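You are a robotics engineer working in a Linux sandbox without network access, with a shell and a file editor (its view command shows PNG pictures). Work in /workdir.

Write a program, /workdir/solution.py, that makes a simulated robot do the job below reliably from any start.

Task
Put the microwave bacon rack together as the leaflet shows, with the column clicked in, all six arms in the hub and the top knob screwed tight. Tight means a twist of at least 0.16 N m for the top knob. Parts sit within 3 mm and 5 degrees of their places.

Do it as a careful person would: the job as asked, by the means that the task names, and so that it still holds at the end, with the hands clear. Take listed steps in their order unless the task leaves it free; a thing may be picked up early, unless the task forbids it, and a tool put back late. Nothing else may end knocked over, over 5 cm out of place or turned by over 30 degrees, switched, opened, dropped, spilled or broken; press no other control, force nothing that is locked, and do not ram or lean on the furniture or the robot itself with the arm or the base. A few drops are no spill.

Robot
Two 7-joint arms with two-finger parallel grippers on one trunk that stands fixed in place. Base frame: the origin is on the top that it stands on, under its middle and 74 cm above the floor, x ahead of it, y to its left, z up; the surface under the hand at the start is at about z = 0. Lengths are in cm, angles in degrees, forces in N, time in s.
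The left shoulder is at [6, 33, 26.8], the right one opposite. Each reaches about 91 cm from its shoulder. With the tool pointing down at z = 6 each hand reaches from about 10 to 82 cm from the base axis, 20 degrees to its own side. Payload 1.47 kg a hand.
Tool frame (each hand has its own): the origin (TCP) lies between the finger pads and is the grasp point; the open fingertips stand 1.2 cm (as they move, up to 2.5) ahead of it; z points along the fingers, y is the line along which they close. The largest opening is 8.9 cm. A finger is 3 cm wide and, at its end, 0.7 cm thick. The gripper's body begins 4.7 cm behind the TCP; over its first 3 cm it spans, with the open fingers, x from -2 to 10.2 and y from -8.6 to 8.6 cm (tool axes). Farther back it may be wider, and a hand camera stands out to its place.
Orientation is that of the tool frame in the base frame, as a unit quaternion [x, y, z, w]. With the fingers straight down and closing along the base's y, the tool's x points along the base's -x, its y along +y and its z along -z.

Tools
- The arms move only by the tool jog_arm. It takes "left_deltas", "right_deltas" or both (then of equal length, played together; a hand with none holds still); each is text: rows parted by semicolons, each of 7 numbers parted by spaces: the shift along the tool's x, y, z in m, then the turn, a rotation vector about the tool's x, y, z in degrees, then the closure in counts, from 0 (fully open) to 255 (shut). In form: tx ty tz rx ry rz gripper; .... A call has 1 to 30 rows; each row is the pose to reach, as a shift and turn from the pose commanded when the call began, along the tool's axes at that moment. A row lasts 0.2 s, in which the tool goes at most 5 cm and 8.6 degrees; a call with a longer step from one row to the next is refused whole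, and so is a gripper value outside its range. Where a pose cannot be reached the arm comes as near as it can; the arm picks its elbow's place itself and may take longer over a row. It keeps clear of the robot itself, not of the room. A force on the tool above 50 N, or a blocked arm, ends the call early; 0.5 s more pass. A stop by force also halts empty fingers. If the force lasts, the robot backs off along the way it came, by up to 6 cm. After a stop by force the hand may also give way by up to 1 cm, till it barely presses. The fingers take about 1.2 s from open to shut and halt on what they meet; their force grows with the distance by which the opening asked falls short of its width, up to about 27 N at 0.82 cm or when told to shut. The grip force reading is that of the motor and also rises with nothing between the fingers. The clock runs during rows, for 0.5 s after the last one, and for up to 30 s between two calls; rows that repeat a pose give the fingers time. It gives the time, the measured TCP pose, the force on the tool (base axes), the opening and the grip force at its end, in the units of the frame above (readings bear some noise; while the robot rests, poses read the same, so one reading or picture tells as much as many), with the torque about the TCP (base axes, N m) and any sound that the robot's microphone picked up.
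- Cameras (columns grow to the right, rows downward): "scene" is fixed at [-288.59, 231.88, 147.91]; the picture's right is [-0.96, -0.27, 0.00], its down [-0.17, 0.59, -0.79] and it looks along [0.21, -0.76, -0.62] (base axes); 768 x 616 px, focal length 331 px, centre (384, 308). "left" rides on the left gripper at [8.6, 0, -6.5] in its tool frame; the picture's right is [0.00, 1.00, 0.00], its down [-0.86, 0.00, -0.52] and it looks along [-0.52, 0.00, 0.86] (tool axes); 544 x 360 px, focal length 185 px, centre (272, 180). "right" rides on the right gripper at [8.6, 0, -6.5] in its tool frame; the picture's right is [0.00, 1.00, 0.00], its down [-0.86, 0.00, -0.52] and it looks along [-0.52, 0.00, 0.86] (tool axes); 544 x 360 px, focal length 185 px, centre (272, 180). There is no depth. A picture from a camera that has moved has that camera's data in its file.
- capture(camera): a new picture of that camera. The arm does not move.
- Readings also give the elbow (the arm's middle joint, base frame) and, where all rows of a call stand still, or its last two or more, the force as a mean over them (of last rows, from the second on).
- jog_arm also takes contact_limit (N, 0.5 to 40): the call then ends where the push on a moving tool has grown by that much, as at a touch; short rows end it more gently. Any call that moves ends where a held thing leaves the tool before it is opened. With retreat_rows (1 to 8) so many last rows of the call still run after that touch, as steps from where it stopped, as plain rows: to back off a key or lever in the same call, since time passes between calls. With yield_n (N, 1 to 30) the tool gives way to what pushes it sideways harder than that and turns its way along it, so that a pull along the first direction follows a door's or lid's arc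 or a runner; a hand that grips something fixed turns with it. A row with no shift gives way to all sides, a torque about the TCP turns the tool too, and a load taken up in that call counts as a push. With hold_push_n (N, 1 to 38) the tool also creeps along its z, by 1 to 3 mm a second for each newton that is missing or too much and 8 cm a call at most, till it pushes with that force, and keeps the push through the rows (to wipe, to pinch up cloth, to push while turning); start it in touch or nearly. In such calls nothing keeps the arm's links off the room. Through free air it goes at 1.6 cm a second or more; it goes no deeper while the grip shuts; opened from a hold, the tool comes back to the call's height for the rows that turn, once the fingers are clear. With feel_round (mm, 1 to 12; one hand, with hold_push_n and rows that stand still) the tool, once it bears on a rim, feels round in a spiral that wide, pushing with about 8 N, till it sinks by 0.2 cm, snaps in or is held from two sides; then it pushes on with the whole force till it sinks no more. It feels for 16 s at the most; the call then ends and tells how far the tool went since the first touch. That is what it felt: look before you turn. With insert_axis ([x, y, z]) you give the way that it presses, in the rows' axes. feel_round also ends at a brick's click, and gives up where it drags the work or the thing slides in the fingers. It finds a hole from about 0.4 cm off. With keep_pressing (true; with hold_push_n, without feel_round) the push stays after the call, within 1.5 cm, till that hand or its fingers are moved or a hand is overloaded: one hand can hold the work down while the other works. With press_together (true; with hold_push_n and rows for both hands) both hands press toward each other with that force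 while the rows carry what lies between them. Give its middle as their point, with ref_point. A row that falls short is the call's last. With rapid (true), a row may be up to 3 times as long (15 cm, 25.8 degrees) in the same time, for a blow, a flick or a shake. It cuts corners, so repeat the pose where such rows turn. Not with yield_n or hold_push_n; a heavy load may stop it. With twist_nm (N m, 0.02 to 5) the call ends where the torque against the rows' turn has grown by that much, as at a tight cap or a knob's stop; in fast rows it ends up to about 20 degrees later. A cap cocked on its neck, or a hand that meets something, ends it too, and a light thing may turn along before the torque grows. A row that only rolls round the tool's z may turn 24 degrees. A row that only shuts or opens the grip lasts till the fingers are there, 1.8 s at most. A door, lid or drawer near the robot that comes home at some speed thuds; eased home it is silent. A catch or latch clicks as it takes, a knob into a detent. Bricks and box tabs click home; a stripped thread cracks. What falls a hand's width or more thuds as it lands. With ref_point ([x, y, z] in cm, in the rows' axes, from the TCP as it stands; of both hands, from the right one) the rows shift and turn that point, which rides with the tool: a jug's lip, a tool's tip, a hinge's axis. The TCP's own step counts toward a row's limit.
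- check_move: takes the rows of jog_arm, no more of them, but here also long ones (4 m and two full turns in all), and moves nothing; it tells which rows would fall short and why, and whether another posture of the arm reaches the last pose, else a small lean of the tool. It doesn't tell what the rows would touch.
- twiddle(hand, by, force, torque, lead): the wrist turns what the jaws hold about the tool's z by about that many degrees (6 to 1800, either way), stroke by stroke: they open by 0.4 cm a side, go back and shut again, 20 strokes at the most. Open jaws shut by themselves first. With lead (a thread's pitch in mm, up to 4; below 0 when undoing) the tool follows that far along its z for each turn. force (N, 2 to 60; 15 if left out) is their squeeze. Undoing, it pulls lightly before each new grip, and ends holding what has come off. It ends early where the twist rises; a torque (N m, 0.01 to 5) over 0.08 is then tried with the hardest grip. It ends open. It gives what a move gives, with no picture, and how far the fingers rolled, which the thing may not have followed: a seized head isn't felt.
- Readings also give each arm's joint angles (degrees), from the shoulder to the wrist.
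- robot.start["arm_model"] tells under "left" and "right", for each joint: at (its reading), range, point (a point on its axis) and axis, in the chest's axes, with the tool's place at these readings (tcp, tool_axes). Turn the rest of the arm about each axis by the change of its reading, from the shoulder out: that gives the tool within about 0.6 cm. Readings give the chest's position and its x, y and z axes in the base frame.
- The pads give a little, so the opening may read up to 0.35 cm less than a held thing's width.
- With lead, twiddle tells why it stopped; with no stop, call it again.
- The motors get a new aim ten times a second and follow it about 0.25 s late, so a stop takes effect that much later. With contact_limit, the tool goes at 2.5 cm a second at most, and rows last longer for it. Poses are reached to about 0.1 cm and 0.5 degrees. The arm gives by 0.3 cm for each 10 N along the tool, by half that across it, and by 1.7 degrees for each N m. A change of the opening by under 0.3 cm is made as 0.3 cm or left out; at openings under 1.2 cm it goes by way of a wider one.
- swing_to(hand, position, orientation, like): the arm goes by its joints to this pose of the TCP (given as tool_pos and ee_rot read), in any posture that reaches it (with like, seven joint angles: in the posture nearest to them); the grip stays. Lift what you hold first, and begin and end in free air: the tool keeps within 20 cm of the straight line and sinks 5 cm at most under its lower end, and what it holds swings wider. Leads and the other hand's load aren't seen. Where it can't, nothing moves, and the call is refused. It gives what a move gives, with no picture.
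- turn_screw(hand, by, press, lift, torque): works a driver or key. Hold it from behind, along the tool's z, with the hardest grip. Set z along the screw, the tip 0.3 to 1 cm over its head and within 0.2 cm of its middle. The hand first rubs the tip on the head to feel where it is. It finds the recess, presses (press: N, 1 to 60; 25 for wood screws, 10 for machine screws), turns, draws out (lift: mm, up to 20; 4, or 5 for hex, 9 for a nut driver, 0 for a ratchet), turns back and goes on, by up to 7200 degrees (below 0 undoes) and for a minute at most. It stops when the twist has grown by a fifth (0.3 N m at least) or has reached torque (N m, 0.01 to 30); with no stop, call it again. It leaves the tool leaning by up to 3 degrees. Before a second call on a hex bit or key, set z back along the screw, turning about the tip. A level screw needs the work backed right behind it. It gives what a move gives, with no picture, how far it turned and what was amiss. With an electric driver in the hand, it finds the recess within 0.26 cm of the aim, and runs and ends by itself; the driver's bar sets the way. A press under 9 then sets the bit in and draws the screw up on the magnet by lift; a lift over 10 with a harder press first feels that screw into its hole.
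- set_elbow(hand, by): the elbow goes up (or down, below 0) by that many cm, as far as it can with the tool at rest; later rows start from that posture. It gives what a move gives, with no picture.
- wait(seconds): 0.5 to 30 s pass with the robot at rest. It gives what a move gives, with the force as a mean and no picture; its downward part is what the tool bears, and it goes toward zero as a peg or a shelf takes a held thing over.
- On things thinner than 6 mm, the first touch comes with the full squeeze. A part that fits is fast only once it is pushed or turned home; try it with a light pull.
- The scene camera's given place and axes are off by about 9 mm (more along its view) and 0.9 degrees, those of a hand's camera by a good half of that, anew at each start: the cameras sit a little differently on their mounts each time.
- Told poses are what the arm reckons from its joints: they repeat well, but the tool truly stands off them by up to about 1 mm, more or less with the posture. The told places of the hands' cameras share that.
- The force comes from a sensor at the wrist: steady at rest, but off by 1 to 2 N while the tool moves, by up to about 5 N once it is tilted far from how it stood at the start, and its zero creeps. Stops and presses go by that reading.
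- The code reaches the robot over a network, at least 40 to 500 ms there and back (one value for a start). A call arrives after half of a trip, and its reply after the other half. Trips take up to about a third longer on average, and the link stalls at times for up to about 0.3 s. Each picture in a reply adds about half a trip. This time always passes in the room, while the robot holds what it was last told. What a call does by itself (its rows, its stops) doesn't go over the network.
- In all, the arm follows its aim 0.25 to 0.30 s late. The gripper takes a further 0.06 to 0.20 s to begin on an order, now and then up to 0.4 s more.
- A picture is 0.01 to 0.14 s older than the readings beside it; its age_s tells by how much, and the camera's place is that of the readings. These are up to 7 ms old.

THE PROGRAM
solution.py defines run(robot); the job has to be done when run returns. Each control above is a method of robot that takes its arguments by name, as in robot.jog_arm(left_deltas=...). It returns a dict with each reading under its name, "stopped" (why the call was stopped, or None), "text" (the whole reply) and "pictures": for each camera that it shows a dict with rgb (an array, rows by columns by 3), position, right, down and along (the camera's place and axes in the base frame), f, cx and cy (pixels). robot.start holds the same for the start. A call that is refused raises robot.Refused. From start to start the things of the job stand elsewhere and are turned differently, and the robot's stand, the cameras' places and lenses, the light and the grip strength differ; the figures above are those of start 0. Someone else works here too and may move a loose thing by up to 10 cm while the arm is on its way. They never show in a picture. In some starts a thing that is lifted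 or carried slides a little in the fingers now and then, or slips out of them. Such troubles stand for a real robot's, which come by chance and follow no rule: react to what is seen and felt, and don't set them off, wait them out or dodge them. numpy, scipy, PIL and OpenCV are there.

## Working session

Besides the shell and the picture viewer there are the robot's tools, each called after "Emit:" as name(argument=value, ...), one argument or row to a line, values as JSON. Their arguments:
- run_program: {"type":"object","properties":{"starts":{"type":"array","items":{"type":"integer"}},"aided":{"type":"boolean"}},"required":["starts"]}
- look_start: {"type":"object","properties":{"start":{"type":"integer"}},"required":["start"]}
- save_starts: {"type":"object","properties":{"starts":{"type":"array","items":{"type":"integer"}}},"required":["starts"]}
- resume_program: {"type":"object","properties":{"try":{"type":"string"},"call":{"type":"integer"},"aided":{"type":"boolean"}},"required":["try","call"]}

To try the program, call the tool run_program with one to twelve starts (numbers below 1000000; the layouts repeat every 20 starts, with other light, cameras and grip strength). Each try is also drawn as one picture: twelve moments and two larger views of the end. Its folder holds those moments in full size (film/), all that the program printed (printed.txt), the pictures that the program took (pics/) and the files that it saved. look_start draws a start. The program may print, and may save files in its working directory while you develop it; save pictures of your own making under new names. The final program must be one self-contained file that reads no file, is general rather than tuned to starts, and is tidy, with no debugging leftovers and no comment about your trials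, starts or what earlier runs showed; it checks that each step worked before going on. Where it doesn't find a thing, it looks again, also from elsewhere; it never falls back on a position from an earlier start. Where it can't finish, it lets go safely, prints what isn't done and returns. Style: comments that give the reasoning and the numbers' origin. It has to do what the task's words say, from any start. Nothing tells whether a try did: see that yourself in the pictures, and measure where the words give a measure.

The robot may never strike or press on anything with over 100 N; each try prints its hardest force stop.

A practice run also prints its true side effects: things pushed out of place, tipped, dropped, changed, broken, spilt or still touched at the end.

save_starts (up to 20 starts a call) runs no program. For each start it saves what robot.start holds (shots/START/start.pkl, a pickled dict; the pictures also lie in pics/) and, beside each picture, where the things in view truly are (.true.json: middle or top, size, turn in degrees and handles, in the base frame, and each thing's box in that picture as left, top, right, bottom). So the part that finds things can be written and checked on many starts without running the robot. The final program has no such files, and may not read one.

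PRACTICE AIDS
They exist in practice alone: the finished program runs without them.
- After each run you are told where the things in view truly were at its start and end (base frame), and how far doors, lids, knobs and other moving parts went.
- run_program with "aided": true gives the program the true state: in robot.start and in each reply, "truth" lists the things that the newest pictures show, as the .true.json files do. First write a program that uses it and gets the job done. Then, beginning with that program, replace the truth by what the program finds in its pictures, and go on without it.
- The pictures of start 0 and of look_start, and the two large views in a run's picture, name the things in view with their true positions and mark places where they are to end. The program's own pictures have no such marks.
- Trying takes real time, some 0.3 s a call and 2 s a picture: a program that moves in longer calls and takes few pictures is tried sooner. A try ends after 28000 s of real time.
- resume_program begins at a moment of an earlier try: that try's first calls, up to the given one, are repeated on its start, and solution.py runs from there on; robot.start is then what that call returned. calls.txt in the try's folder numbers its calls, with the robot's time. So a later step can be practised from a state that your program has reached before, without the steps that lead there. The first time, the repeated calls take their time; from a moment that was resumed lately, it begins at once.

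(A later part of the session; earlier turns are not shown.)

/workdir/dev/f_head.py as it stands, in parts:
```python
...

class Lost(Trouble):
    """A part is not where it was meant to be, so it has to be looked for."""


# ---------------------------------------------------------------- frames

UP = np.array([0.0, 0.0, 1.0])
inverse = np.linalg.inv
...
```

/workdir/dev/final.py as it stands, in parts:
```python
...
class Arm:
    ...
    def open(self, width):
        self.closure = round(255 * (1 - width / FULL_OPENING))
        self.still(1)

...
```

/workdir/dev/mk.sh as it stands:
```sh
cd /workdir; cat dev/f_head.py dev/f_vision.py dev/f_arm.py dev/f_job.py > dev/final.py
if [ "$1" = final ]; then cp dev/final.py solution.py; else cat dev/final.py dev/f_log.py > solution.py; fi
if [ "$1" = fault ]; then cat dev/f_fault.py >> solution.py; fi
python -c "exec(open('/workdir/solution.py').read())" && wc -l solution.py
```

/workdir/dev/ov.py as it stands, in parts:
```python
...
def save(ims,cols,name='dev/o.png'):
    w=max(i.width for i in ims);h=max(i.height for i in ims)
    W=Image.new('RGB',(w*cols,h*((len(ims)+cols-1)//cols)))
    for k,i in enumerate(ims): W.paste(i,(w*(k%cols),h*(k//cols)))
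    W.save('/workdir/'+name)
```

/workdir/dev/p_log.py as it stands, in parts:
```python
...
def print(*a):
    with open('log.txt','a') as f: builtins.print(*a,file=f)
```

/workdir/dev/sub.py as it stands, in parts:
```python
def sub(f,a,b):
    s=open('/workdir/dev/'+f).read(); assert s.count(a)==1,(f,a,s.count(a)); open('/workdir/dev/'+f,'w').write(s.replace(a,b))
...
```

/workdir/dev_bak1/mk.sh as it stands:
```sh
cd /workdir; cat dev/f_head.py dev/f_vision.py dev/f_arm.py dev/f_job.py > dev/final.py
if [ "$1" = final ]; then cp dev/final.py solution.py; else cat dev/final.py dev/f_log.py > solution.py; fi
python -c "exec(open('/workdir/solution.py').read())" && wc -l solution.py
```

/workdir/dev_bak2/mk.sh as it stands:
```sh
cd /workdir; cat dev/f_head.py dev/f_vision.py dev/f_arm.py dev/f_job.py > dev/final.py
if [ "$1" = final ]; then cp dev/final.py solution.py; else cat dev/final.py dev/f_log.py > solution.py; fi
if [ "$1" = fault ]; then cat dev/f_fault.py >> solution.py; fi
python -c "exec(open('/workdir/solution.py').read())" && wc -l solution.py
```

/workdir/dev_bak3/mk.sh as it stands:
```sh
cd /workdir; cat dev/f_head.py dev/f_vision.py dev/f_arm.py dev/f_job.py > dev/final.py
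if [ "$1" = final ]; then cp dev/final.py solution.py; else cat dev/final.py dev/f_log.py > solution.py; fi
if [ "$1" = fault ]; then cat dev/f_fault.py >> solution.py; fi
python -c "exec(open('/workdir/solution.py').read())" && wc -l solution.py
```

```bash
cd /workdir && cat dev/f_job.py | sed -n 400,800p; cat dev/f_log.py
```

```text
        if arm.miss(tool) < 0.6:  # else the tips are not past the part's middle
            arm.closure = 255
            arm.still(8, yield_n=2 * TOUCH)  # a finger may meet a tray's rim first
        if arm.stopped or not 1 < arm.width < part.width + 0.4:
            arm.open(part.opening)
            raise Lost(f"the fingers did not close on the {part.name}")
        self.held, self.grip, self.taken_at = replace(part, width=arm.width), inverse(arm.tool) @ frame, arm.tool
        self.go(shifted(arm.tool, 3 * (frame[:3, 2] if tilt < 45 else UP)))  # straight out of a holder
        heading = arm.bearing(self.vacant) + 80  # the wrist then lies to the left, away from rack and leaflet
        goal = hand_down(self.vacant, heading, -over)
        goal = shifted(goal, UP * (TRAY - part.shape.lowest(goal @ self.grip)))
        self.travel(at_height(hand_down(self.vacant, heading), HIGH))
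        self.go(at_height(goal, HIGH))
        self.go(shifted(goal, UP * 2))
        zero = arm.force[2]
        self.lower(goal)
        arm.unload(zero)
        self.release()
        self.go(at_height(arm.tool, HIGH))
        self.go(hand_down(arm.tool[:3, 3], heading))

    def recover(self, part, place):
        """Sees to it that a part that has dropped at a place stands upright and clear of the rack; gives its frame."""
        near = False
        for attempt in range(6):
            near |= np.linalg.norm(TABLE - place[:2], axis=2) < 22  # a column's length and a bounce
            frame = find_fallen(self.survey(sum(LOOKOUTS, ())), TOPPLED[part], near)
            if frame is None:
                break
            # The column stands by itself only within 3 degrees; the others show a tilt less well.
            if tilt_of(frame) < (2 if part is COLUMN else 8) and apart(frame, self.rack) > 11:
                return upright(yaw_of(frame), frame[:3, 3])
            with suppress(Lost):
                self.stand_up(TOPPLED[part], frame, attempt)
            place = self.arm.tool[:3, 3]
        return None

    def fit(self, part, pocket=0):
        """Fetches a part and seats it; one that has got away is looked for, one that sits high is seated anew."""
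        frame, tried = self.waiting[part].pop(0) if self.waiting[part] else None, []
        for _ in range(8):
            if frame is None:
                frame, *self.waiting[part] = self.search(part, tried)
            try:
                self.take(part, frame)
            except (Trouble, self.robot.Refused):  # it has gone, or the hand does not get to it
                frame, tried = None, tried + [frame]
                continue
            try:
                dropped_at = None
                if not self.insert(part, pocket):
                    self.put_back()  # it may sit badly in the fingers, so it is taken anew
                    continue
                self.release()
            except Lost:  # it has slipped out, perhaps into its seat
                dropped_at = self.arm.tool[:3, 3]
                self.arm.open(part.opening)
                self.face_seat(part, pocket)
            frame, seated = self.confirm(part, pocket)
            if frame is None and part in TOPPLED:
                frame = self.recover(part, self.rack[:3, 3] if dropped_at is None else dropped_at)
            if seated:
                in_rack = inverse(self.rack) @ frame
                if part is GRATE:
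                    self.vacant = self.taken_at[:3, 3]
                if part is HUB:
                    self.twist = wrap(yaw_of(in_rack), 60)
                nominal = upright(60 * pocket) @ pose(part.seat) @ (DROOP if part is ARM else pose())
                self.placed.append((part, in_rack if part is GRATE else nominal))
                return
        raise Trouble(f"the {part.name} keeps getting away or does not go home")

    def centre_hub(self):
        """Putting the arms in turns the hub within its play; 3.5 degrees would shift an arm's middle by 3 mm."""
        arm = self.arm
        for attempt in range(4):
            place = self.rack[:3, 3]
            self.travel(hand_down(place + UP * HIGH, arm.easy_heading(place)))
            view = self.look()
            if not self.sight_rack(view, ARM.meets, 3):
                self.find_rack_again()
                continue
            for part, frame in self.placed:
                if part is ARM:
                    coloured, area = view.paint(ARM, self.rack @ upright(self.twist) @ frame)
                    if coloured < 0.4 * area:
                        raise Trouble("an arm has come out of the hub")
            # The dish may have been turned too. The grate's spokes show that, if only to 2 degrees.
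            slip = yaw_of(inverse(dict(self.placed)[GRATE]) @ self.sight_grate(view))
            if abs(slip) > 2.5:
                self.rack, self.twist = self.rack @ upright(slip), self.twist - slip
            if abs(self.twist) < 0.8 + 0.4 * attempt:
                return
            pocket = round(wrap(arm.easy_heading(place) - yaw_of(self.rack)) / 60)
            self.turn_hub(self.seat(ARM, pocket) @ DROOP)
        raise Trouble(f"the hub stays turned by {self.twist:.0f} degrees")

    def turn_hub(self, handle):
        arm = self.arm
        self.regrip(ARM, handle)
        arm.settle(self.rack @ upright(-self.twist) @ inverse(self.rack) @ arm.tool)
        arm.open(ARM.opening)
        self.twist = 0.0

    def sight_knob(self):
        place = self.rack[:3, 3]
        self.travel(hand_down(place + UP * 30, self.arm.easy_heading(place)))
        view = self.look()
        if not self.sight_rack(view, KNOB.meets, 3):
            self.find_rack_again()
            return None
        frame = scan([view], KNOB.shape, [self.seat(KNOB)], grid([0], [0], np.arange(-1.2, 0.6, 0.05)))
        frame, fit = refine([view], KNOB.shape, frame, (0.05, 0.05, 0.4, 0, 0, 0))
        if fit < SURE:
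            raise Trouble("the knob has come off the column")
        return frame

    def stroke(self, z, sense, step):
        """Grips the knob at this height and turns it by 300 degrees or till it resists; tells whether it is tight.

        The push of 12 N keeps the dish from turning along and lets the hand follow the thread.
        """
        arm, place = self.arm, self.rack[:3, 3]
        start = hand_down(place + UP * z, arm.easy_heading(place) + 150 * sense)
        for part_way in (0, 150 * sense):  # by way of the middle, as the wrist can't go round the back
            height = np.clip(arm.tool[2, 3], z, z + 6)
            self.go(hand_down(place + UP * height, arm.easy_heading(place) + part_way), rest=0)
        arm.settle(start)
        zero = arm.force[2]
        arm.shut()
        if abs(arm.width - KNOB.width) > 0.4:
            arm.open(KNOB.opening)
            raise Trouble("the fingers did not close on the knob")
        arm.still(3, hold_push_n=12)
        idle = arm.torque[2]
        arm.roll(300 * sense, step, hold_push_n=12, **({"twist_nm": 0.12} if sense > 0 else {}))
        if arm.stopped and sense > 0:
            for _ in range(20):  # it stiffens by about 0.05 N m in each of these steps
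                if arm.torque[2] - idle > TIGHT:
                    break
                arm.roll(4, 2, hold_push_n=12)
        tight = arm.torque[2] - idle > TIGHT
        arm.unload(zero)
        arm.open(KNOB.opening)
        return tight

    def tighten(self):
        grip_height = KNOB.pinch[2] + PINCH + 0.05
        for _ in range(4):
            knob = self.sight_knob()
            if knob is None:
                continue
            z = min(knob[2, 3], KNOB.seat[2]) + grip_height
            bottom = KNOB.seat[2] - THREAD + grip_height
            for _ in range(10):
                near_end = z < bottom + 0.25  # slower then, as the stop comes 0.25 s late
                tight = self.stroke(z, 1, 12 if near_end else 23)
                if tight:
                    break
                z = max(bottom, z - LEAD * 300 / 360)
            knob = self.sight_knob()
            if tight and knob is not None:
                if knob[2, 3] < KNOB.seat[2] - THREAD + 0.35:
                    return
                for _ in range(2):  # tight but high: it has run on askew, so it is undone and started anew
                    self.stroke(z, -1, 12)
        raise Trouble("the knob does not come tight on the shield")

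    def withdraw(self):
        """Leaves nothing in the hand and the hand clear; a part still held goes back to where it was taken."""
        if self.held:
            self.put_back()
        self.rise()


def run(robot):
    job = Job(robot)
    steps = [("finding the parts", job.prepare)]
    steps += [("the grate", partial(job.fit, GRATE)), ("measuring the socket", job.sight_turn)]
    steps += [(f"the {part.name}", partial(job.fit, part)) for part in (COLUMN, HUB)]
    # Opposite pockets follow each other, as the loose hub would tip under arms on one side.
    steps += [(f"arm {k + 1}", partial(job.fit, ARM, pocket)) for k, pocket in enumerate((0, 3, 1, 4, 2, 5))]
    steps += [("centring the hub", job.centre_hub)]
    steps += [(f"the {part.name}", partial(job.fit, part)) for part in (SHIELD, KNOB)]
    steps += [("tightening the knob", job.tighten)]
    try:
        while steps:
            steps[0][1]()
            steps.pop(0)
        print("The rack is together and the knob is tight.")
    except (Trouble, robot.Refused) as trouble:
        print(f"Stopped: {trouble}. Not done: {', '.join(name for name, _ in steps)}.")
    try:
        job.withdraw()
    except (Trouble, robot.Refused) as trouble:
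        print(f"The hand could not be taken clear: {trouble}.")


import pickle,builtins,time as _t
np.set_printoptions(precision=2,suppress=True,linewidth=190)
def log(*a):
    with open('log.txt','a') as f: builtins.print(*a,file=f)
def fm(x):
    if isinstance(x,np.ndarray) and x.shape==(4,4): return '<%.2f %.2f %.2f y%.1f t%.1f>'%(*x[:3,3],yaw_of(x) if x[2,2]>0 else heading_of(x),np.degrees(np.arccos(min(1,abs(x[2,2])))))
    if isinstance(x,Part): return x.name
    if isinstance(x,(View,Shape,Group,Job,Arm)): return ''
    if isinstance(x,np.ndarray) and x.size>9: return '..'
    if isinstance(x,(list,tuple)): return '('+' '.join(filter(None,map(fm,x[:7])))+')'
    if isinstance(x,(float,np.floating)): return '%.2f'%x
    return str(x)
DEPTH=[0];SHOT=[0];J=[None]
def trace(owner,name,after=None,head=False):
    fn=getattr(owner,name) if owner else globals()[name]
    def w(*a,**k):
        if head: log(' '*DEPTH[0]+'>'+name,fm(a))
        DEPTH[0]+=1
        try: r=fn(*a,**k)
        except Exception as e:
            DEPTH[0]-=1;log(' '*DEPTH[0]+'!'+name,repr(e));raise
        DEPTH[0]-=1
        if not head: log(' '*DEPTH[0]+name,fm(a),k or '','->',fm(r),after(a[0]) if after else '')
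        return r
    setattr(owner,name,w) if owner else globals().__setitem__(name,w)
def st(a):
    a=getattr(a,'arm',a);return '%s F%s T%.2f w%.2f %s'%(fm(a.tool),a.force.round(1),a.torque[2],a.width,'STOP' if a.stopped else '')
_look=Job.look
def look(self):
    r=self.robot.capture(camera='left');c=dict(r['pictures']['left']);c['rgb']=np.array(c['rgb']);import inspect
    name=inspect.stack()[1].function;c.update(name=name,joints=self.arm.joints,tool=self.arm.tool.copy(),width=self.arm.width,truth=r.get('truth'),mount=self.mount,rack=self.rack,twist=self.twist,grip=self.grip,held=self.held and self.held.name,placed=[(p.name,f) for p,f in self.placed])
    pickle.dump(c,open('%03d_%s.pkl'%(SHOT[0],name),'wb'));log(' '*DEPTH[0]+'pic %d'%SHOT[0]);SHOT[0]+=1
    view=View(c,self.arm.tool,self.arm.width,self.mount,self.palette)
    if self.held: view.blockers.append((self.held.shape,view.tool@self.grip))
    return view
Job.look=look
_note=Arm.note
def note(self,reply):
    _note(self,reply)
    for l in reply.get('text','').splitlines():
        if l.startswith('heard') or (l.startswith('stopped') and 'as much as was asked' not in l and 'torque grew' not in l) or 'first touch' in l: log('   TEXT',l[:200])
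Arm.note=note
for n in('fit','centre_hub','tighten','search','find_rack_again','turn_hub','withdraw','regrip','stand_up','recover'): trace(Job,n,head=True)
for n in('take','square_up','lower','stroke','line_up'): trace(Job,n,st)
trace(Job,'sight_turn',lambda j:fm(j.rack))
for n in('inspect','sight_knob'): trace(Job,n,lambda j:'twist %.1f'%j.twist)
trace(Arm,'press',st)
_dip=Arm.dip
def dip(self,j):
    d=_dip(self,j)
    if d>1: log('   DIP %.1f'%d,self.joints.round(),j.round())
    return d
Arm.dip=dip
_swing=Arm.swing
def swing(self,j,t=None):
    try: _swing(self,j,t)
    except self.robot.Refused as e: log('!swing',e,self.joints.round(),np.round(j));raise
    if np.abs(self.joints-j).max()>12: log('!posture',self.joints.round(),np.round(j))
Arm.swing=swing
for n in('in_hand','calibrate','find','find_fallen'): trace(None,n)
_measure=measure
def measure(views,shape,guess,span,yaws=(0,)):
    r=_measure(views,shape,guess,span,yaws)
    if len(views)==1: log(' '*DEPTH[0]+'measure',fm(r[0]),'moved %.2f %.1f fit %.2f'%(apart(r[0],guess),yaw_of(inverse(guess)@r[0]),r[1]))
    return r

_run=run
def run(robot):
    _run(robot)
    import glob
    T=pickle.load(open(sorted(glob.glob('*.pkl'))[-1],'rb'))['truth']
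    if not T: return
    g=lambda n:[x for x in T if x['name']==n]
    if not g('drip dish'): return print('VERDICT no dish in the last picture')
    d=g('drip dish')[0];out=[]
    for n,z in(('round grate',2.0),('rack column',10.8),('rack hub',15.8),('splatter shield',17.6),('top knob',21.1)):
        for x in g(n): out.append('%s %.2f/%.1f/t%d'%(n.split()[1][:3],np.hypot(*np.subtract(x['centre'],d['centre'])[:2]),x['centre'][2]-z,x['tilt']))
    A=g('rack arm');e=[np.linalg.norm(np.subtract(x['centre'],d['centre'])-[*(4.9*turn(UP*(d['yaw']+60*round((x['yaw']-d['yaw'])/60)))[:2,0]),14.5]) for x in A]
    s='VERDICT %s | %d arms off %.2f tilt %d | hub yaw %s'%(' '.join(out),len(A),max(e or [9]),max([x['tilt'] for x in A] or [99]),[wrap(x['yaw']-d['yaw'],60) for x in g('rack hub')])
    print(s);log(s)
```

```bash
cd /workdir && cp -r dev dev_bak4 && sh dev/mk.sh && python - <<'E'
import json,glob
for f in sorted(glob.glob('runs/050_start414/pics/*left.json'))[-5:]:
    print(f,open(f).read()[:400])
E
```

```text
1496 solution.py
runs/050_start414/pics/074_left.json {"position": [35.17, 25.87, 22.45], "right": [0.7615, -0.6481, -0.0029], "down": [-0.5528, -0.6518, 0.5191], "along": [-0.3383, -0.3937, -0.8548], "f": 184.7, "cx": 272.0, "cy": 180.0, "age_s": 0.049}
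runs/050_start414/pics/080_left.json {"position": [49.55, 38.94, 34.44], "right": [0.0376, -0.9993, -0.0002], "down": [-0.8579, -0.0324, 0.5129], "along": [-0.5125, -0.0191, -0.8585], "f": 184.7, "cx": 272.0, "cy": 180.0, "age_s": 0.03}
runs/050_start414/pics/082_left.json {"position": [49.74, 38.7, 30.62], "right": [0.0106, -0.9999, 0.0015], "down": [-0.8535, -0.0084, 0.5209], "along": [-0.5209, -0.0068, -0.8536], "f": 184.7, "cx": 272.0, "cy": 180.0, "age_s": 0.02}
runs/050_start414/pics/091_left.json {"position": [49.63, 38.44, 22.69], "right": [-0.024, -0.9997, 0.0021], "down": [-0.8568, 0.0217, 0.5152], "along": [-0.5151, 0.0105, -0.8571], "f": 184.7, "cx": 272.0, "cy": 180.0, "age_s": 0.033}
runs/050_start414/pics/095_left.json {"position": [34.88, 12.7, 34.44], "right": [-0.778, -0.6282, 0.0034], "down": [-0.5376, 0.6686, 0.5138], "along": [-0.3249, 0.3979, -0.8579], "f": 184.7, "cx": 272.0, "cy": 180.0, "age_s": 0.041}
```

Emit:
resume_program(
  try="runs/050_start414",
  call=0,
  aided=true,
)

```text
refused: call: 1 to 78 in that try
```

Emit:
run_program(
  starts=[414],
  aided=true,
)

```text
start 414: the program ran to its end; ended at 754 s after 466 calls; force stops 0; side effects: none; picture: runs/051_start414/film.png
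truly, at the start (base frame, cm): drip dish middle [29.6, 19.3, 1.5], turned 159.0 degrees; round grate middle [35.8, 53.3, 1.6], turned -88.0 degrees; rack hub middle [30.7, 39.1, 2.2], turned -88.0 degrees; rack arm middle [44.2, -21.6, 2.1], turned -88.0 degrees; rack arm middle [40.2, -21.8, 2.1], turned -88.0 degrees; rack arm middle [36.2, -21.9, 2.1], turned -88.0 degrees; rack arm middle [32.2, -22.1, 2.1], turned -88.0 degrees; rack arm middle [28.2, -22.3, 2.1], turned -88.0 degrees; rack arm middle [24.2, -22.4, 2.1], turned -88.0 degrees; splatter shield middle [33.6, -7.7, 2.5], turned -88.0 degrees; rack column middle [41.2, 38.7, 10.4], turned -88.0 degrees; bacon rack leaflet middle [58.7, 26.3, 13.3], turned -85.0 degrees; second bacon rack tray middle [33.8, -12.3, 1.0], turned -88.0 degrees
truly, at the end (base frame, cm): drip dish middle [29.6, 19.2, 1.5], turned 159.0 degrees; round grate middle [29.6, 19.3, 2.0], turned -171.0 degrees; rack hub middle [29.7, 19.2, 15.8], turned -142.0 degrees; rack arm middle [28.9, 24.1, 16.0], turned 98.0 degrees; rack arm middle [25.1, 21.1, 16.0], turned 158.0 degrees; rack arm middle [34.2, 17.4, 16.0], turned -22.0 degrees; rack arm middle [30.4, 14.4, 16.0], turned -82.0 degrees; rack arm middle [33.5, 22.3, 16.0], turned 38.0 degrees; rack arm middle [25.8, 16.2, 16.0], turned -142.0 degrees; splatter shield middle [29.6, 19.2, 17.6], turned -63.0 degrees; top knob middle [29.6, 19.2, 21.1], turned 178.0 degrees; bacon rack leaflet middle [58.7, 26.3, 13.3], turned -85.0 degrees; first bacon rack tray middle [32.4, 48.0, 1.3], turned -88.0 degrees; second bacon rack tray middle [33.8, -12.3, 1.0], turned -88.0 degrees
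The rack is together and the knob is tight.
VERDICT gra 0.10/0.0/t0 col 0.00/0.0/t0 hub 0.10/0.0/t0 shi 0.00/0.0/t0 kno 0.00/0.0/t0 | 6 arms off 0.16 tilt 3 | hub yaw [-1.0]
```

```bash
cd /workdir && cat > solution.py <<'E'
def run(robot):
    print(robot.start.get('text'))
    print({k:v for k,v in robot.start.items() if k not in('text','pictures','arm_model')})
    r=robot.check_move(left_deltas="0 0 0.02 0 0 0 255; 0 0 0.05 0 0 0 255; 0 0 -0.05 0 0 0 255")
    print(r.get('text'))
E
```

```text
(no output)
```

Emit:
resume_program(
  try="runs/050_start414",
  call=77,
)

```text
start 414: the program ran to its end; ended at 127 s after 1 calls; force stops 0; side effects: bacon column is still touched; picture: runs/052_start414/film.png
truly, at the start (base frame, cm): drip dish middle [29.6, 19.3, 1.5], turned 159.0 degrees; round grate middle [35.8, 53.3, 1.6], turned -88.0 degrees; rack hub middle [30.7, 39.1, 2.2], turned -88.0 degrees; rack arm middle [44.2, -21.6, 2.1], turned -88.0 degrees; rack arm middle [40.2, -21.8, 2.1], turned -88.0 degrees; rack arm middle [36.2, -21.9, 2.1], turned -88.0 degrees; rack arm middle [32.2, -22.1, 2.1], turned -88.0 degrees; rack arm middle [28.2, -22.3, 2.1], turned -88.0 degrees; rack arm middle [24.2, -22.4, 2.1], turned -88.0 degrees; splatter shield middle [33.6, -7.7, 2.5], turned -88.0 degrees; rack column middle [41.2, 38.7, 10.4], turned -88.0 degrees; bacon rack leaflet middle [58.7, 26.3, 13.3], turned -85.0 degrees; second bacon rack tray middle [33.8, -12.3, 1.0], turned -88.0 degrees
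truly, at the end (base frame, cm): drip dish middle [29.6, 19.3, 1.5], turned 159.0 degrees; round grate middle [29.6, 19.3, 2.0], turned -143.0 degrees; rack hub middle [30.6, 39.1, 2.2], turned -88.0 degrees; rack arm middle [44.2, -21.6, 2.1], turned -88.0 degrees; rack arm middle [40.2, -21.8, 2.1], turned -88.0 degrees; rack arm middle [36.2, -21.9, 2.1], turned -88.0 degrees; rack arm middle [32.2, -22.1, 2.1], turned -88.0 degrees; splatter shield middle [33.6, -7.7, 2.5], turned -88.0 degrees; rack column middle [29.8, 19.3, 12.9], turned -125.0 degrees; bacon rack leaflet middle [58.7, 26.3, 13.3], turned -85.0 degrees; first bacon rack tray middle [32.4, 48.0, 1.3], turned -88.0 degrees; second bacon rack tray middle [33.8, -12.3, 1.0], turned -88.0 degrees
clock: 126.4
left_tool_pos: [29.9, 19.3, 22.73]
left_ee_rot: [0.9, -0.435, 0.01, 0.005]
left_contact_force: [0.2, -1.8, 18.6]
left_ft_torque: [-0.05, 0.0, 0.0]
left_width: 1.17
left_gripper_force: 27.3
left_joint angles: [29.1, -40.9, 0.3, 152.1, 0.7, 67.8, -22.5]
left_elbow: [-7.29, 40.4, 52.4]
right_tool_pos: [36.55, -15.37, 97.68]
right_ee_rot: [0.352, 0.614, 0.612, 0.353]
right_contact_force: [0.4, -0.1, 0.2]
right_ft_torque: [0.01, 0.03, 0.03]
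right_width: 8.89
right_gripper_force: 0.1
right_joint angles: [27.6, -9.7, 1.2, 39.6, 1.6, 60.2, -90.7]
right_elbow: [6.2, -32.8, 56.58]
left joints allow a turn about the tool's z of: [230.0, -250.0]
chest position: [-0.0, 0.01, 26.81]
chest axes: [[1.0, 0.0, 0.0002], [0.0, 1.0, 0.0001], [-0.0002, -0.0001, 1.0]]
{'stopped': None, 'clock': 126.4, 'left_tool_pos': [29.9, 19.3, 22.73], 'left_ee_rot': [0.9, -0.435, 0.01, 0.005], 'left_contact_force': [0.2, -1.8, 18.6], 'left_ft_torque': [-0.05, 0.0, 0.0], 'left_width': 1.17, 'left_gripper_force': 27.3, 'left_joint angles': [29.1, -40.9, 0.3, 152.1, 0.7, 67.8, -22.5], 'left_elbow': [-7.29, 40.4, 52.4], 'right_tool_pos': [36.55, -15.37, 97.68], 'right_ee_rot': [0.352, 0.614, 0.612, 0.353], 'right_contact_force': [0.4, -0.1, 0.2], 'right_ft_torque': [0.01, 0.03, 0.03], 'right_width': 8.89, 'right_gripper_force': 0.1, 'right_joint angles': [27.6, -9.7, 1.2, 39.6, 1.6, 60.2, -90.7], 'right_elbow': [6.2, -32.8, 56.58], "left joints allow a turn about the tool's z of": [230.0, -250.0], 'chest position': [-0.0, 0.01, 26.81], 'chest axes': [[1.0, 0.0, 0.0002], [0.0, 1.0, 0.0001], [-0.0002, -0.0001, 1.0]]}
every row is in reach
```

```bash
cd /workdir && python -c "
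from PIL import Image
a=Image.open('runs/050_start414/pics/091_left.png');b=Image.open('runs/050_start414/pics/095_left.png')
im=Image.new('RGB',(1088,360));im.paste(a,(0,0));im.paste(b,(544,0));im=im.resize((1632,540));im.save('/tmp/a.png')"
cat > solution.py <<'E'
def run(robot):
    print(robot.start.get('text')[:330])
E
sed -n '/^def in_hand/,/^def /p' dev/f_vision.py
```

```text
def in_hand(view, part, grip):
    """The held part's frame in the tool's. From the grip it can slide down and turn between the pads."""
    base, slides = view.tool @ grip, np.arange(-0.3, 1.5, 0.02)
    if part is ARM:
        return inverse(view.tool) @ sagged_arm(view, base, slides)
    yaws = about(12, 1) if part in (GRATE, HUB) else [0]
    change = inverse(base) @ scan([view], part.shape, turned(base, yaws), grid([0], [0], -slides))
    spread = 0.03, 0.05, 1, 0.3, 0.5, 5 * (len(yaws) > 1)
    frame, _ = refine([view], part.shape, base, spread, part.pinch, [0, 0, change[2, 3], 0, 0, yaw_of(change)])
    return inverse(view.tool) @ frame


def sagged_arm(view, base, slides):
```

View /tmp/a.png

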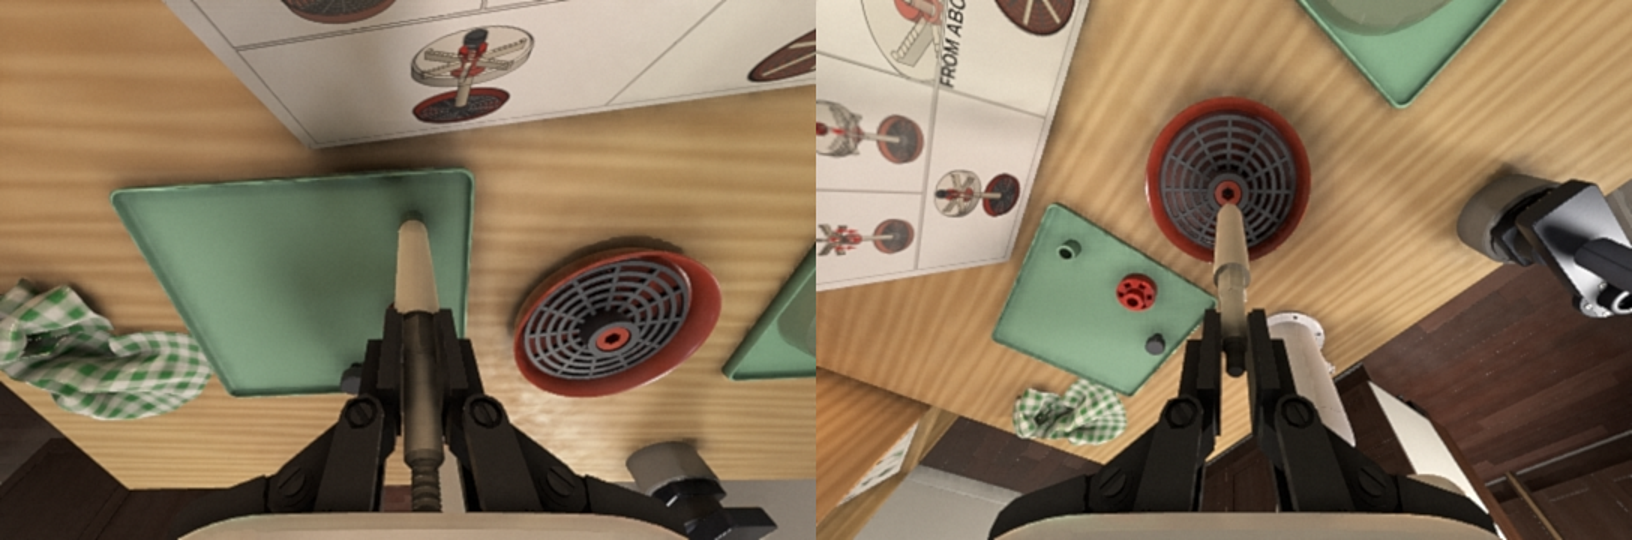

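Emit:
resume_program(
  try="runs/050_start414",
  call=73,
)

```text
start 414: the program ran to its end; ended at 122 s after 0 calls; force stops 0; side effects: bacon column is still touched; picture: runs/053_start414/film.png
truly, at the start (base frame, cm): drip dish middle [29.6, 19.3, 1.5], turned 159.0 degrees; round grate middle [35.8, 53.3, 1.6], turned -88.0 degrees; rack hub middle [30.7, 39.1, 2.2], turned -88.0 degrees; rack arm middle [44.2, -21.6, 2.1], turned -88.0 degrees; rack arm middle [40.2, -21.8, 2.1], turned -88.0 degrees; rack arm middle [36.2, -21.9, 2.1], turned -88.0 degrees; rack arm middle [32.2, -22.1, 2.1], turned -88.0 degrees; rack arm middle [28.2, -22.3, 2.1], turned -88.0 degrees; rack arm middle [24.2, -22.4, 2.1], turned -88.0 degrees; splatter shield middle [33.6, -7.7, 2.5], turned -88.0 degrees; rack column middle [41.2, 38.7, 10.4], turned -88.0 degrees; bacon rack leaflet middle [58.7, 26.3, 13.3], turned -85.0 degrees; second bacon rack tray middle [33.8, -12.3, 1.0], turned -88.0 degrees
truly, at the end (base frame, cm): drip dish middle [29.6, 19.3, 1.5], turned 159.0 degrees; round grate middle [29.6, 19.3, 2.0], turned -143.0 degrees; rack hub middle [30.6, 39.1, 2.2], turned -88.0 degrees; rack arm middle [44.2, -21.6, 2.1], turned -88.0 degrees; rack arm middle [40.2, -21.8, 2.1], turned -88.0 degrees; rack arm middle [36.2, -21.9, 2.1], turned -88.0 degrees; rack arm middle [32.2, -22.1, 2.1], turned -88.0 degrees; splatter shield middle [33.6, -7.7, 2.5], turned -88.0 degrees; rack column middle [41.1, 38.7, 17.8], turned -81.0 degrees; bacon rack leaflet middle [58.7, 26.3, 13.3], turned -85.0 degrees; first bacon rack tray middle [32.4, 48.0, 1.3], turned -88.0 degrees
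clock: 121.8
left_tool_pos: [41.12, 38.69, 28.03]
left_ee_rot: [1.0, -0.011, 0.0, 0.001]
left_contact_force: [0.1, -0.4, -0.8]
left_ft_torque: [0.05, 0.04, -0.01]
left_width: 1.17
left_gripper_force: 27.3
left_joint angles: [-7.6, -23.7, -1.4, 131.4, -0.5, 72.3, -10.1]
left_elbow: [-0.89, 32.2, 55.7]
right_tool_pos: [36.57, -15.
```

```bash
cd /workdir && grep -h "take (column" runs/0[2-5]*/log.txt | grep -o " w[0-9.]*" | sort | uniq -c; echo; grep -h -A12 "take (column" runs/0[2-5]*/log.txt | grep -E "^ *(line_up|lower) " | grep -o " w[0-9.]*" | sort | uniq -c; echo; grep -l "column has left" runs/0*/log.txt | head -20; sed -n '/^def scan/,/^def measure/p' dev/f_vision.py; cat dev/f_drop2.py; ls runs/051_start414 | head -30
```

```text
     32  w1.39
     84  w1.40
     59  w1.41
      5  w1.44
      2  w1.45

      1  w1.20
      1  w1.21
     56  w1.39
    146  w1.40
     90  w1.41
      1  w1.44
      1  w1.45

runs/031_start73/log.txt
runs/034_start1/log.txt
def scan(views, shape, frames, shifts):
    """Of all frames with all shifts, the one whose outline lies on the most edges."""
    shifts = np.reshape(shifts, (-1, 3))
    scores = np.zeros((len(frames), len(shifts)))
    for score, frame in zip(scores, frames):
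        count = 20
        for view in views:
            points, _, normals = view.edges(shape, frame)
            if len(points):
                every = 1 + len(points) * len(shifts) // 500000
                points, (x, y) = points[::every], normals[::every].T
                xx, xy, yy = np.moveaxis(sample(view.slopes, view.project(points + shifts[:, None], frame)), 2, 0)
                across = xx * x * x + 2 * xy * x * y + yy * y * y
                edge = np.sqrt(np.abs(across)) - np.sqrt(np.abs(xx + yy - across))
                score += (edge / (np.abs(edge) + 8)).sum(1)  # levels off, so that glare can't outvote an outline
                count += len(points)
        score /= count
    frame, shift = np.unravel_index(scores.argmax(), scores.shape)
    return frames[frame] @ pose(shifts[shift])


def adjust(sights, spread, start=None, reaches=(2, 1.5, 1.2, 1.2)):
    """Robust least squares: the values for which sights(values), each (view, shape, frame), fit the edges.

    The spread tells how far from zero each value may plausibly be (0: it is fixed). Also gives,
    for each sight, its fit: the share of its outline that lies on a clear edge.
    """
    spread = np.array(spread, float)
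    free = np.flatnonzero(spread)
    values = np.zeros(len(spread)) if start is None else np.array(start, float)
    for reach in reaches:
        matches = [view.match(shape, frame, reach) for view, shape, frame in sights(values)]
        weight = np.concatenate([match[3] for match in matches])

        def misses(guess):
            return np.concatenate([((view.project(points, frame) - pixels) * normals).sum(1) for
                                   (view, _, frame), (points, pixels, normals, _) in zip(sights(guess), matches)])
        miss = misses(values)
        slopes = np.array([misses(values + 0.01 * np.eye(len(values))[k]) - miss for k in free]).T / 0.01
        step = np.zeros(len(free))
        for _ in range(5):
            trust = weight / (1 + ((miss + slopes @ step) / (0.35 * reach)) ** 2)
            step = -np.linalg.solve(slopes.T * trust @ slopes + np.diag(spread[free] ** -2),
                                    slopes.T * trust @ miss + values[free] / spread[free] ** 2)
        values[free] += step
    ends = np.cumsum([len(match[0]) for match in matches])
    agree = np.split(weight * (np.abs(miss + slopes @ step) < 0.7), ends[:-1])
    return values, [points.sum() / max(len(points), 20) for points in agree]


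def refine(views, shape, frame, spread, pivot=(0, 0, 0), start=None):
    change, fits = adjust(lambda values: [(view, shape, frame @ nudge(values, pivot)) for view in views], spread, start)
    return frame @ nudge(change, pivot), max(fits)


def measure(views, shape, guess, span, yaws=(0,)):


_old=Job.line_up;_done=set();RNG=[None]
def _truth(robot,name):
    r=robot.capture(camera='left').get('truth') or []
    r=r+(robot.capture(camera='scene').get('truth') or [])
    s=[(t['centre'],t['tilt']) for t in r if name in t['name'] and 'tray' not in t['name']][:1];log('TRUTH',s);print(name,s,end='; ')
def _line_up(self,part,pocket):
    arm=self.arm
    if RNG[0] is None: RNG[0]=np.random.default_rng(int(abs(self.robot.start['pictures']['left']['rgb'].astype(float).sum()))%100000)
    rng=RNG[0]
    if part not in _done and part in DROP:
        _done.add(part);p=arm.tool[:3,3].copy()
        if ROUTE:
            f=rng.uniform(0.2,0.9);q=p+f*(self.rack[:3,3]-p);q[2]=HIGH
            self.travel(hand_down(q,heading_of(arm.tool)+f*wrap(arm.easy_heading(q)-heading_of(arm.tool))))
        else:
            self.go(at_height(arm.tool,min(HIGH,p[2]+rng.uniform(12,24))))
        log('DROP at',fm(arm.tool),'rack',fm(self.rack))
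        arm.open(part.opening);arm.still(8);arm.shut();_truth(self.robot,part.name);self.check_grip()
    return _old(self,part,pocket)
Job.line_up=_line_up
DROP=(GRATE,COLUMN,HUB,SHIELD,KNOB);ROUTE=0
000_survey.pkl
001_survey.pkl
002_survey.pkl
003_circle.pkl
004_circle.pkl
005_circle.pkl
006_circle.pkl
007_circle.pkl
008_approach.pkl
009_approach.pkl
010_take.pkl
011_look_past.pkl
012_look_past.pkl
013_inspect.pkl
014_sight_turn.pkl
015_sight_turn.pkl
016_sight_turn.pkl
017_approach.pkl
018_approach.pkl
019_take.pkl
020_look_past.pkl
021_look_past.pkl
022_inspect.pkl
023_approach.pkl
024_approach.pkl
025_take.pkl
026_look_past.pkl
027_look_past.pkl
028_inspect.pkl
029_approach.pkl
```

```bash
cd /workdir && grep -l " w1.2[01]" runs/0[2-5]*/log.txt | while read f; do echo $f; grep -A14 "take (column" $f | cut -c1-200| head -30; done; grep -B3 -A14 "column has left" runs/031_start73/log.txt | cut -c1-200 | head -40
```

```text
runs/029_start14/log.txt
 take (column <41.17 38.64 0.45 y31.8 t0.0>)  -> None <41.15 38.75 16.36 y-179.5 t0.2> F[ 0.   0.4 -0.2] T-0.01 w1.41 
  pic 20
  in_hand (column <0.05 -0.04 15.91 y150.0 t0.2>)  -> <0.09 0.00 15.92 y150.0 t0.2> 
  measure <29.61 19.25 0.00 y-21.2 t0.0> moved 0.06 -0.0 fit 0.98
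  pic 21
  in_hand (column <0.05 -0.04 15.91 y150.0 t0.2>)  -> <0.09 0.01 15.92 y150.0 t0.2> 
  measure <29.61 19.27 0.00 y-21.2 t0.0> moved 0.01 0.0 fit 1.00
 line_up (column 0)  -> <29.58 19.29 16.80 y128.8 t0.2> <29.65 19.28 19.34 y128.8 t0.0> F[ 0.   0.3 -0.8] T0.00 w1.41 
FAULT column
  press (6.00 4)  -> None <29.69 19.19 19.32 y128.8 t0.1> F[-0.3  0.7  5.5] T-0.01 w1.20 
 lower (<29.58 19.29 16.80 y128.8 t0.2>)  -> 2.52 <29.69 19.19 19.32 y128.8 t0.1> F[-0.3  0.7  5.5] T-0.01 w1.20 
  pic 22
  measure <29.57 19.26 0.00 y-21.2 t0.0> moved 0.04 0.0 fit 1.00
  measure <29.59 19.31 0.00 y-21.1 t0.0> moved 0.05 0.1 fit 1.00
  pic 23
runs/030_start34/log.txt
 take (column <41.11 38.65 0.45 y31.6 t0.0>)  -> None <41.05 38.68 16.37 y178.7 t0.3> F[-0.1  0.2  0. ] T0.00 w1.40 
  pic 20
  in_hand (column <0.10 -0.09 15.92 y150.0 t0.3>)  -> <0.18 -0.09 15.92 y150.0 t0.5> 
  measure <29.54 19.25 0.00 y-21.0 t0.0> moved 0.09 -0.0 fit 1.00
  pic 21
  in_hand (column <0.10 -0.09 15.92 y150.0 t0.3>)  -> <0.17 -0.09 15.92 y150.0 t0.4> 
  measure <29.58 19.32 0.00 y-21.0 t0.0> moved 0.08 0.0 fit 1.00
 line_up (column 0)  -> <29.53 19.39 16.81 y129.0 t0.4> <29.47 19.35 19.34 y128.9 t0.2> F[-0.1  0.1 -0.5] T0.00 w1.40 
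FAULT column
  press (6.00 4)  -> None <29.56 19.35 19.31 y128.9 t0.3> F[-0.5  0.3  5.7] T0.01 w1.21 
 lower (<29.53 19.39 16.81 y129.0 t0.4>)  -> 2.50 <29.56 19.35 19.31 y128.9 t0.3> F[-0.5  0.3  5.7] T0.01 w1.21 
  pic 22
  measure <29.53 19.27 0.00 y-21.0 t0.0> moved 0.07 0.0 fit 1.00
  measure <29.55 19.33 0.00 y-21.0 t0.0> moved 0.06 0.1 fit 1.00
  pic 23
  measure <40.40 37.63 0.45 y-33.3 t0.0> moved 0.11 0.0 fit 0.64
 take (column <40.35 37.61 0.45 y-29.1 t0.0>)  -> None <40.23 37.61 16.26 y176.7 t0.3> F[ 0.1 -0.2 -0.2] T0.00 w1.39 
   TEXT stopped in row 4 (left hand): the held thing left the tool; the commanded pose is now the measured one
 !line_up Lost('the column has left the fingers')
  pic 20
  measure <37.68 19.61 0.00 y-29.3 t0.0> moved 0.10 0.0 fit 0.90
 inspect (column 0)  -> (None None) twist 0.0
  pic 21
  measure <37.70 19.57 0.00 y-29.3 t0.0> moved 0.05 -0.0 fit 0.83
 inspect (column 0)  -> (None None) twist 0.0
  pic 22
  measure <37.71 19.57 0.00 y-29.3 t0.0> moved 0.00 -0.0 fit 0.89
 inspect (column 0)  -> (None None) twist 0.0
 >search (column ())
  pic 23
  pic 24
  pic 25
  find (() column 1)  -> () 
```

```bash
cd /workdir && cat dev/sub.py && python - <<'E'
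exec(open('dev/sub.py').read())
sub('f_head.py','''class Lost(Trouble):
    """A part is not where it was meant to be, so it has to be looked for."""
''','''class Lost(Trouble):
    """A part is not where it was meant to be, so it has to be looked for."""


class Hitch(Trouble):
    """The hand is held up, or a part no longer sits in it as it was gripped."""
''')
E
grep -n "opening: float\|^TOPPLED\|slides = \|The parts that can topple" dev/f_head.py dev/f_vision.py
```

```text
def sub(f,a,b):
    s=open('/workdir/dev/'+f).read(); assert s.count(a)==1,(f,a,s.count(a)); open('/workdir/dev/'+f,'w').write(s.replace(a,b))
def between(f,a,b,new):
    s=open('/workdir/dev/'+f).read(); i=s.index(a); j=s.index(b,i); open('/workdir/dev/'+f,'w').write(s[:i]+new+s[j:])
dev/f_head.py:255:    opening: float = 0       # as wide as its neighbours allow
dev/f_head.py:295:# The parts that can topple, as they are then gripped: across the middle of their thickest length.
dev/f_head.py:296:TOPPLED = {COLUMN: replace(COLUMN, pinch=(0, 0, 7.8), width=2.2, opening=3.8),
dev/f_vision.py:293:    base, slides = view.tool @ grip, np.arange(-0.3, 1.5, 0.02)
```

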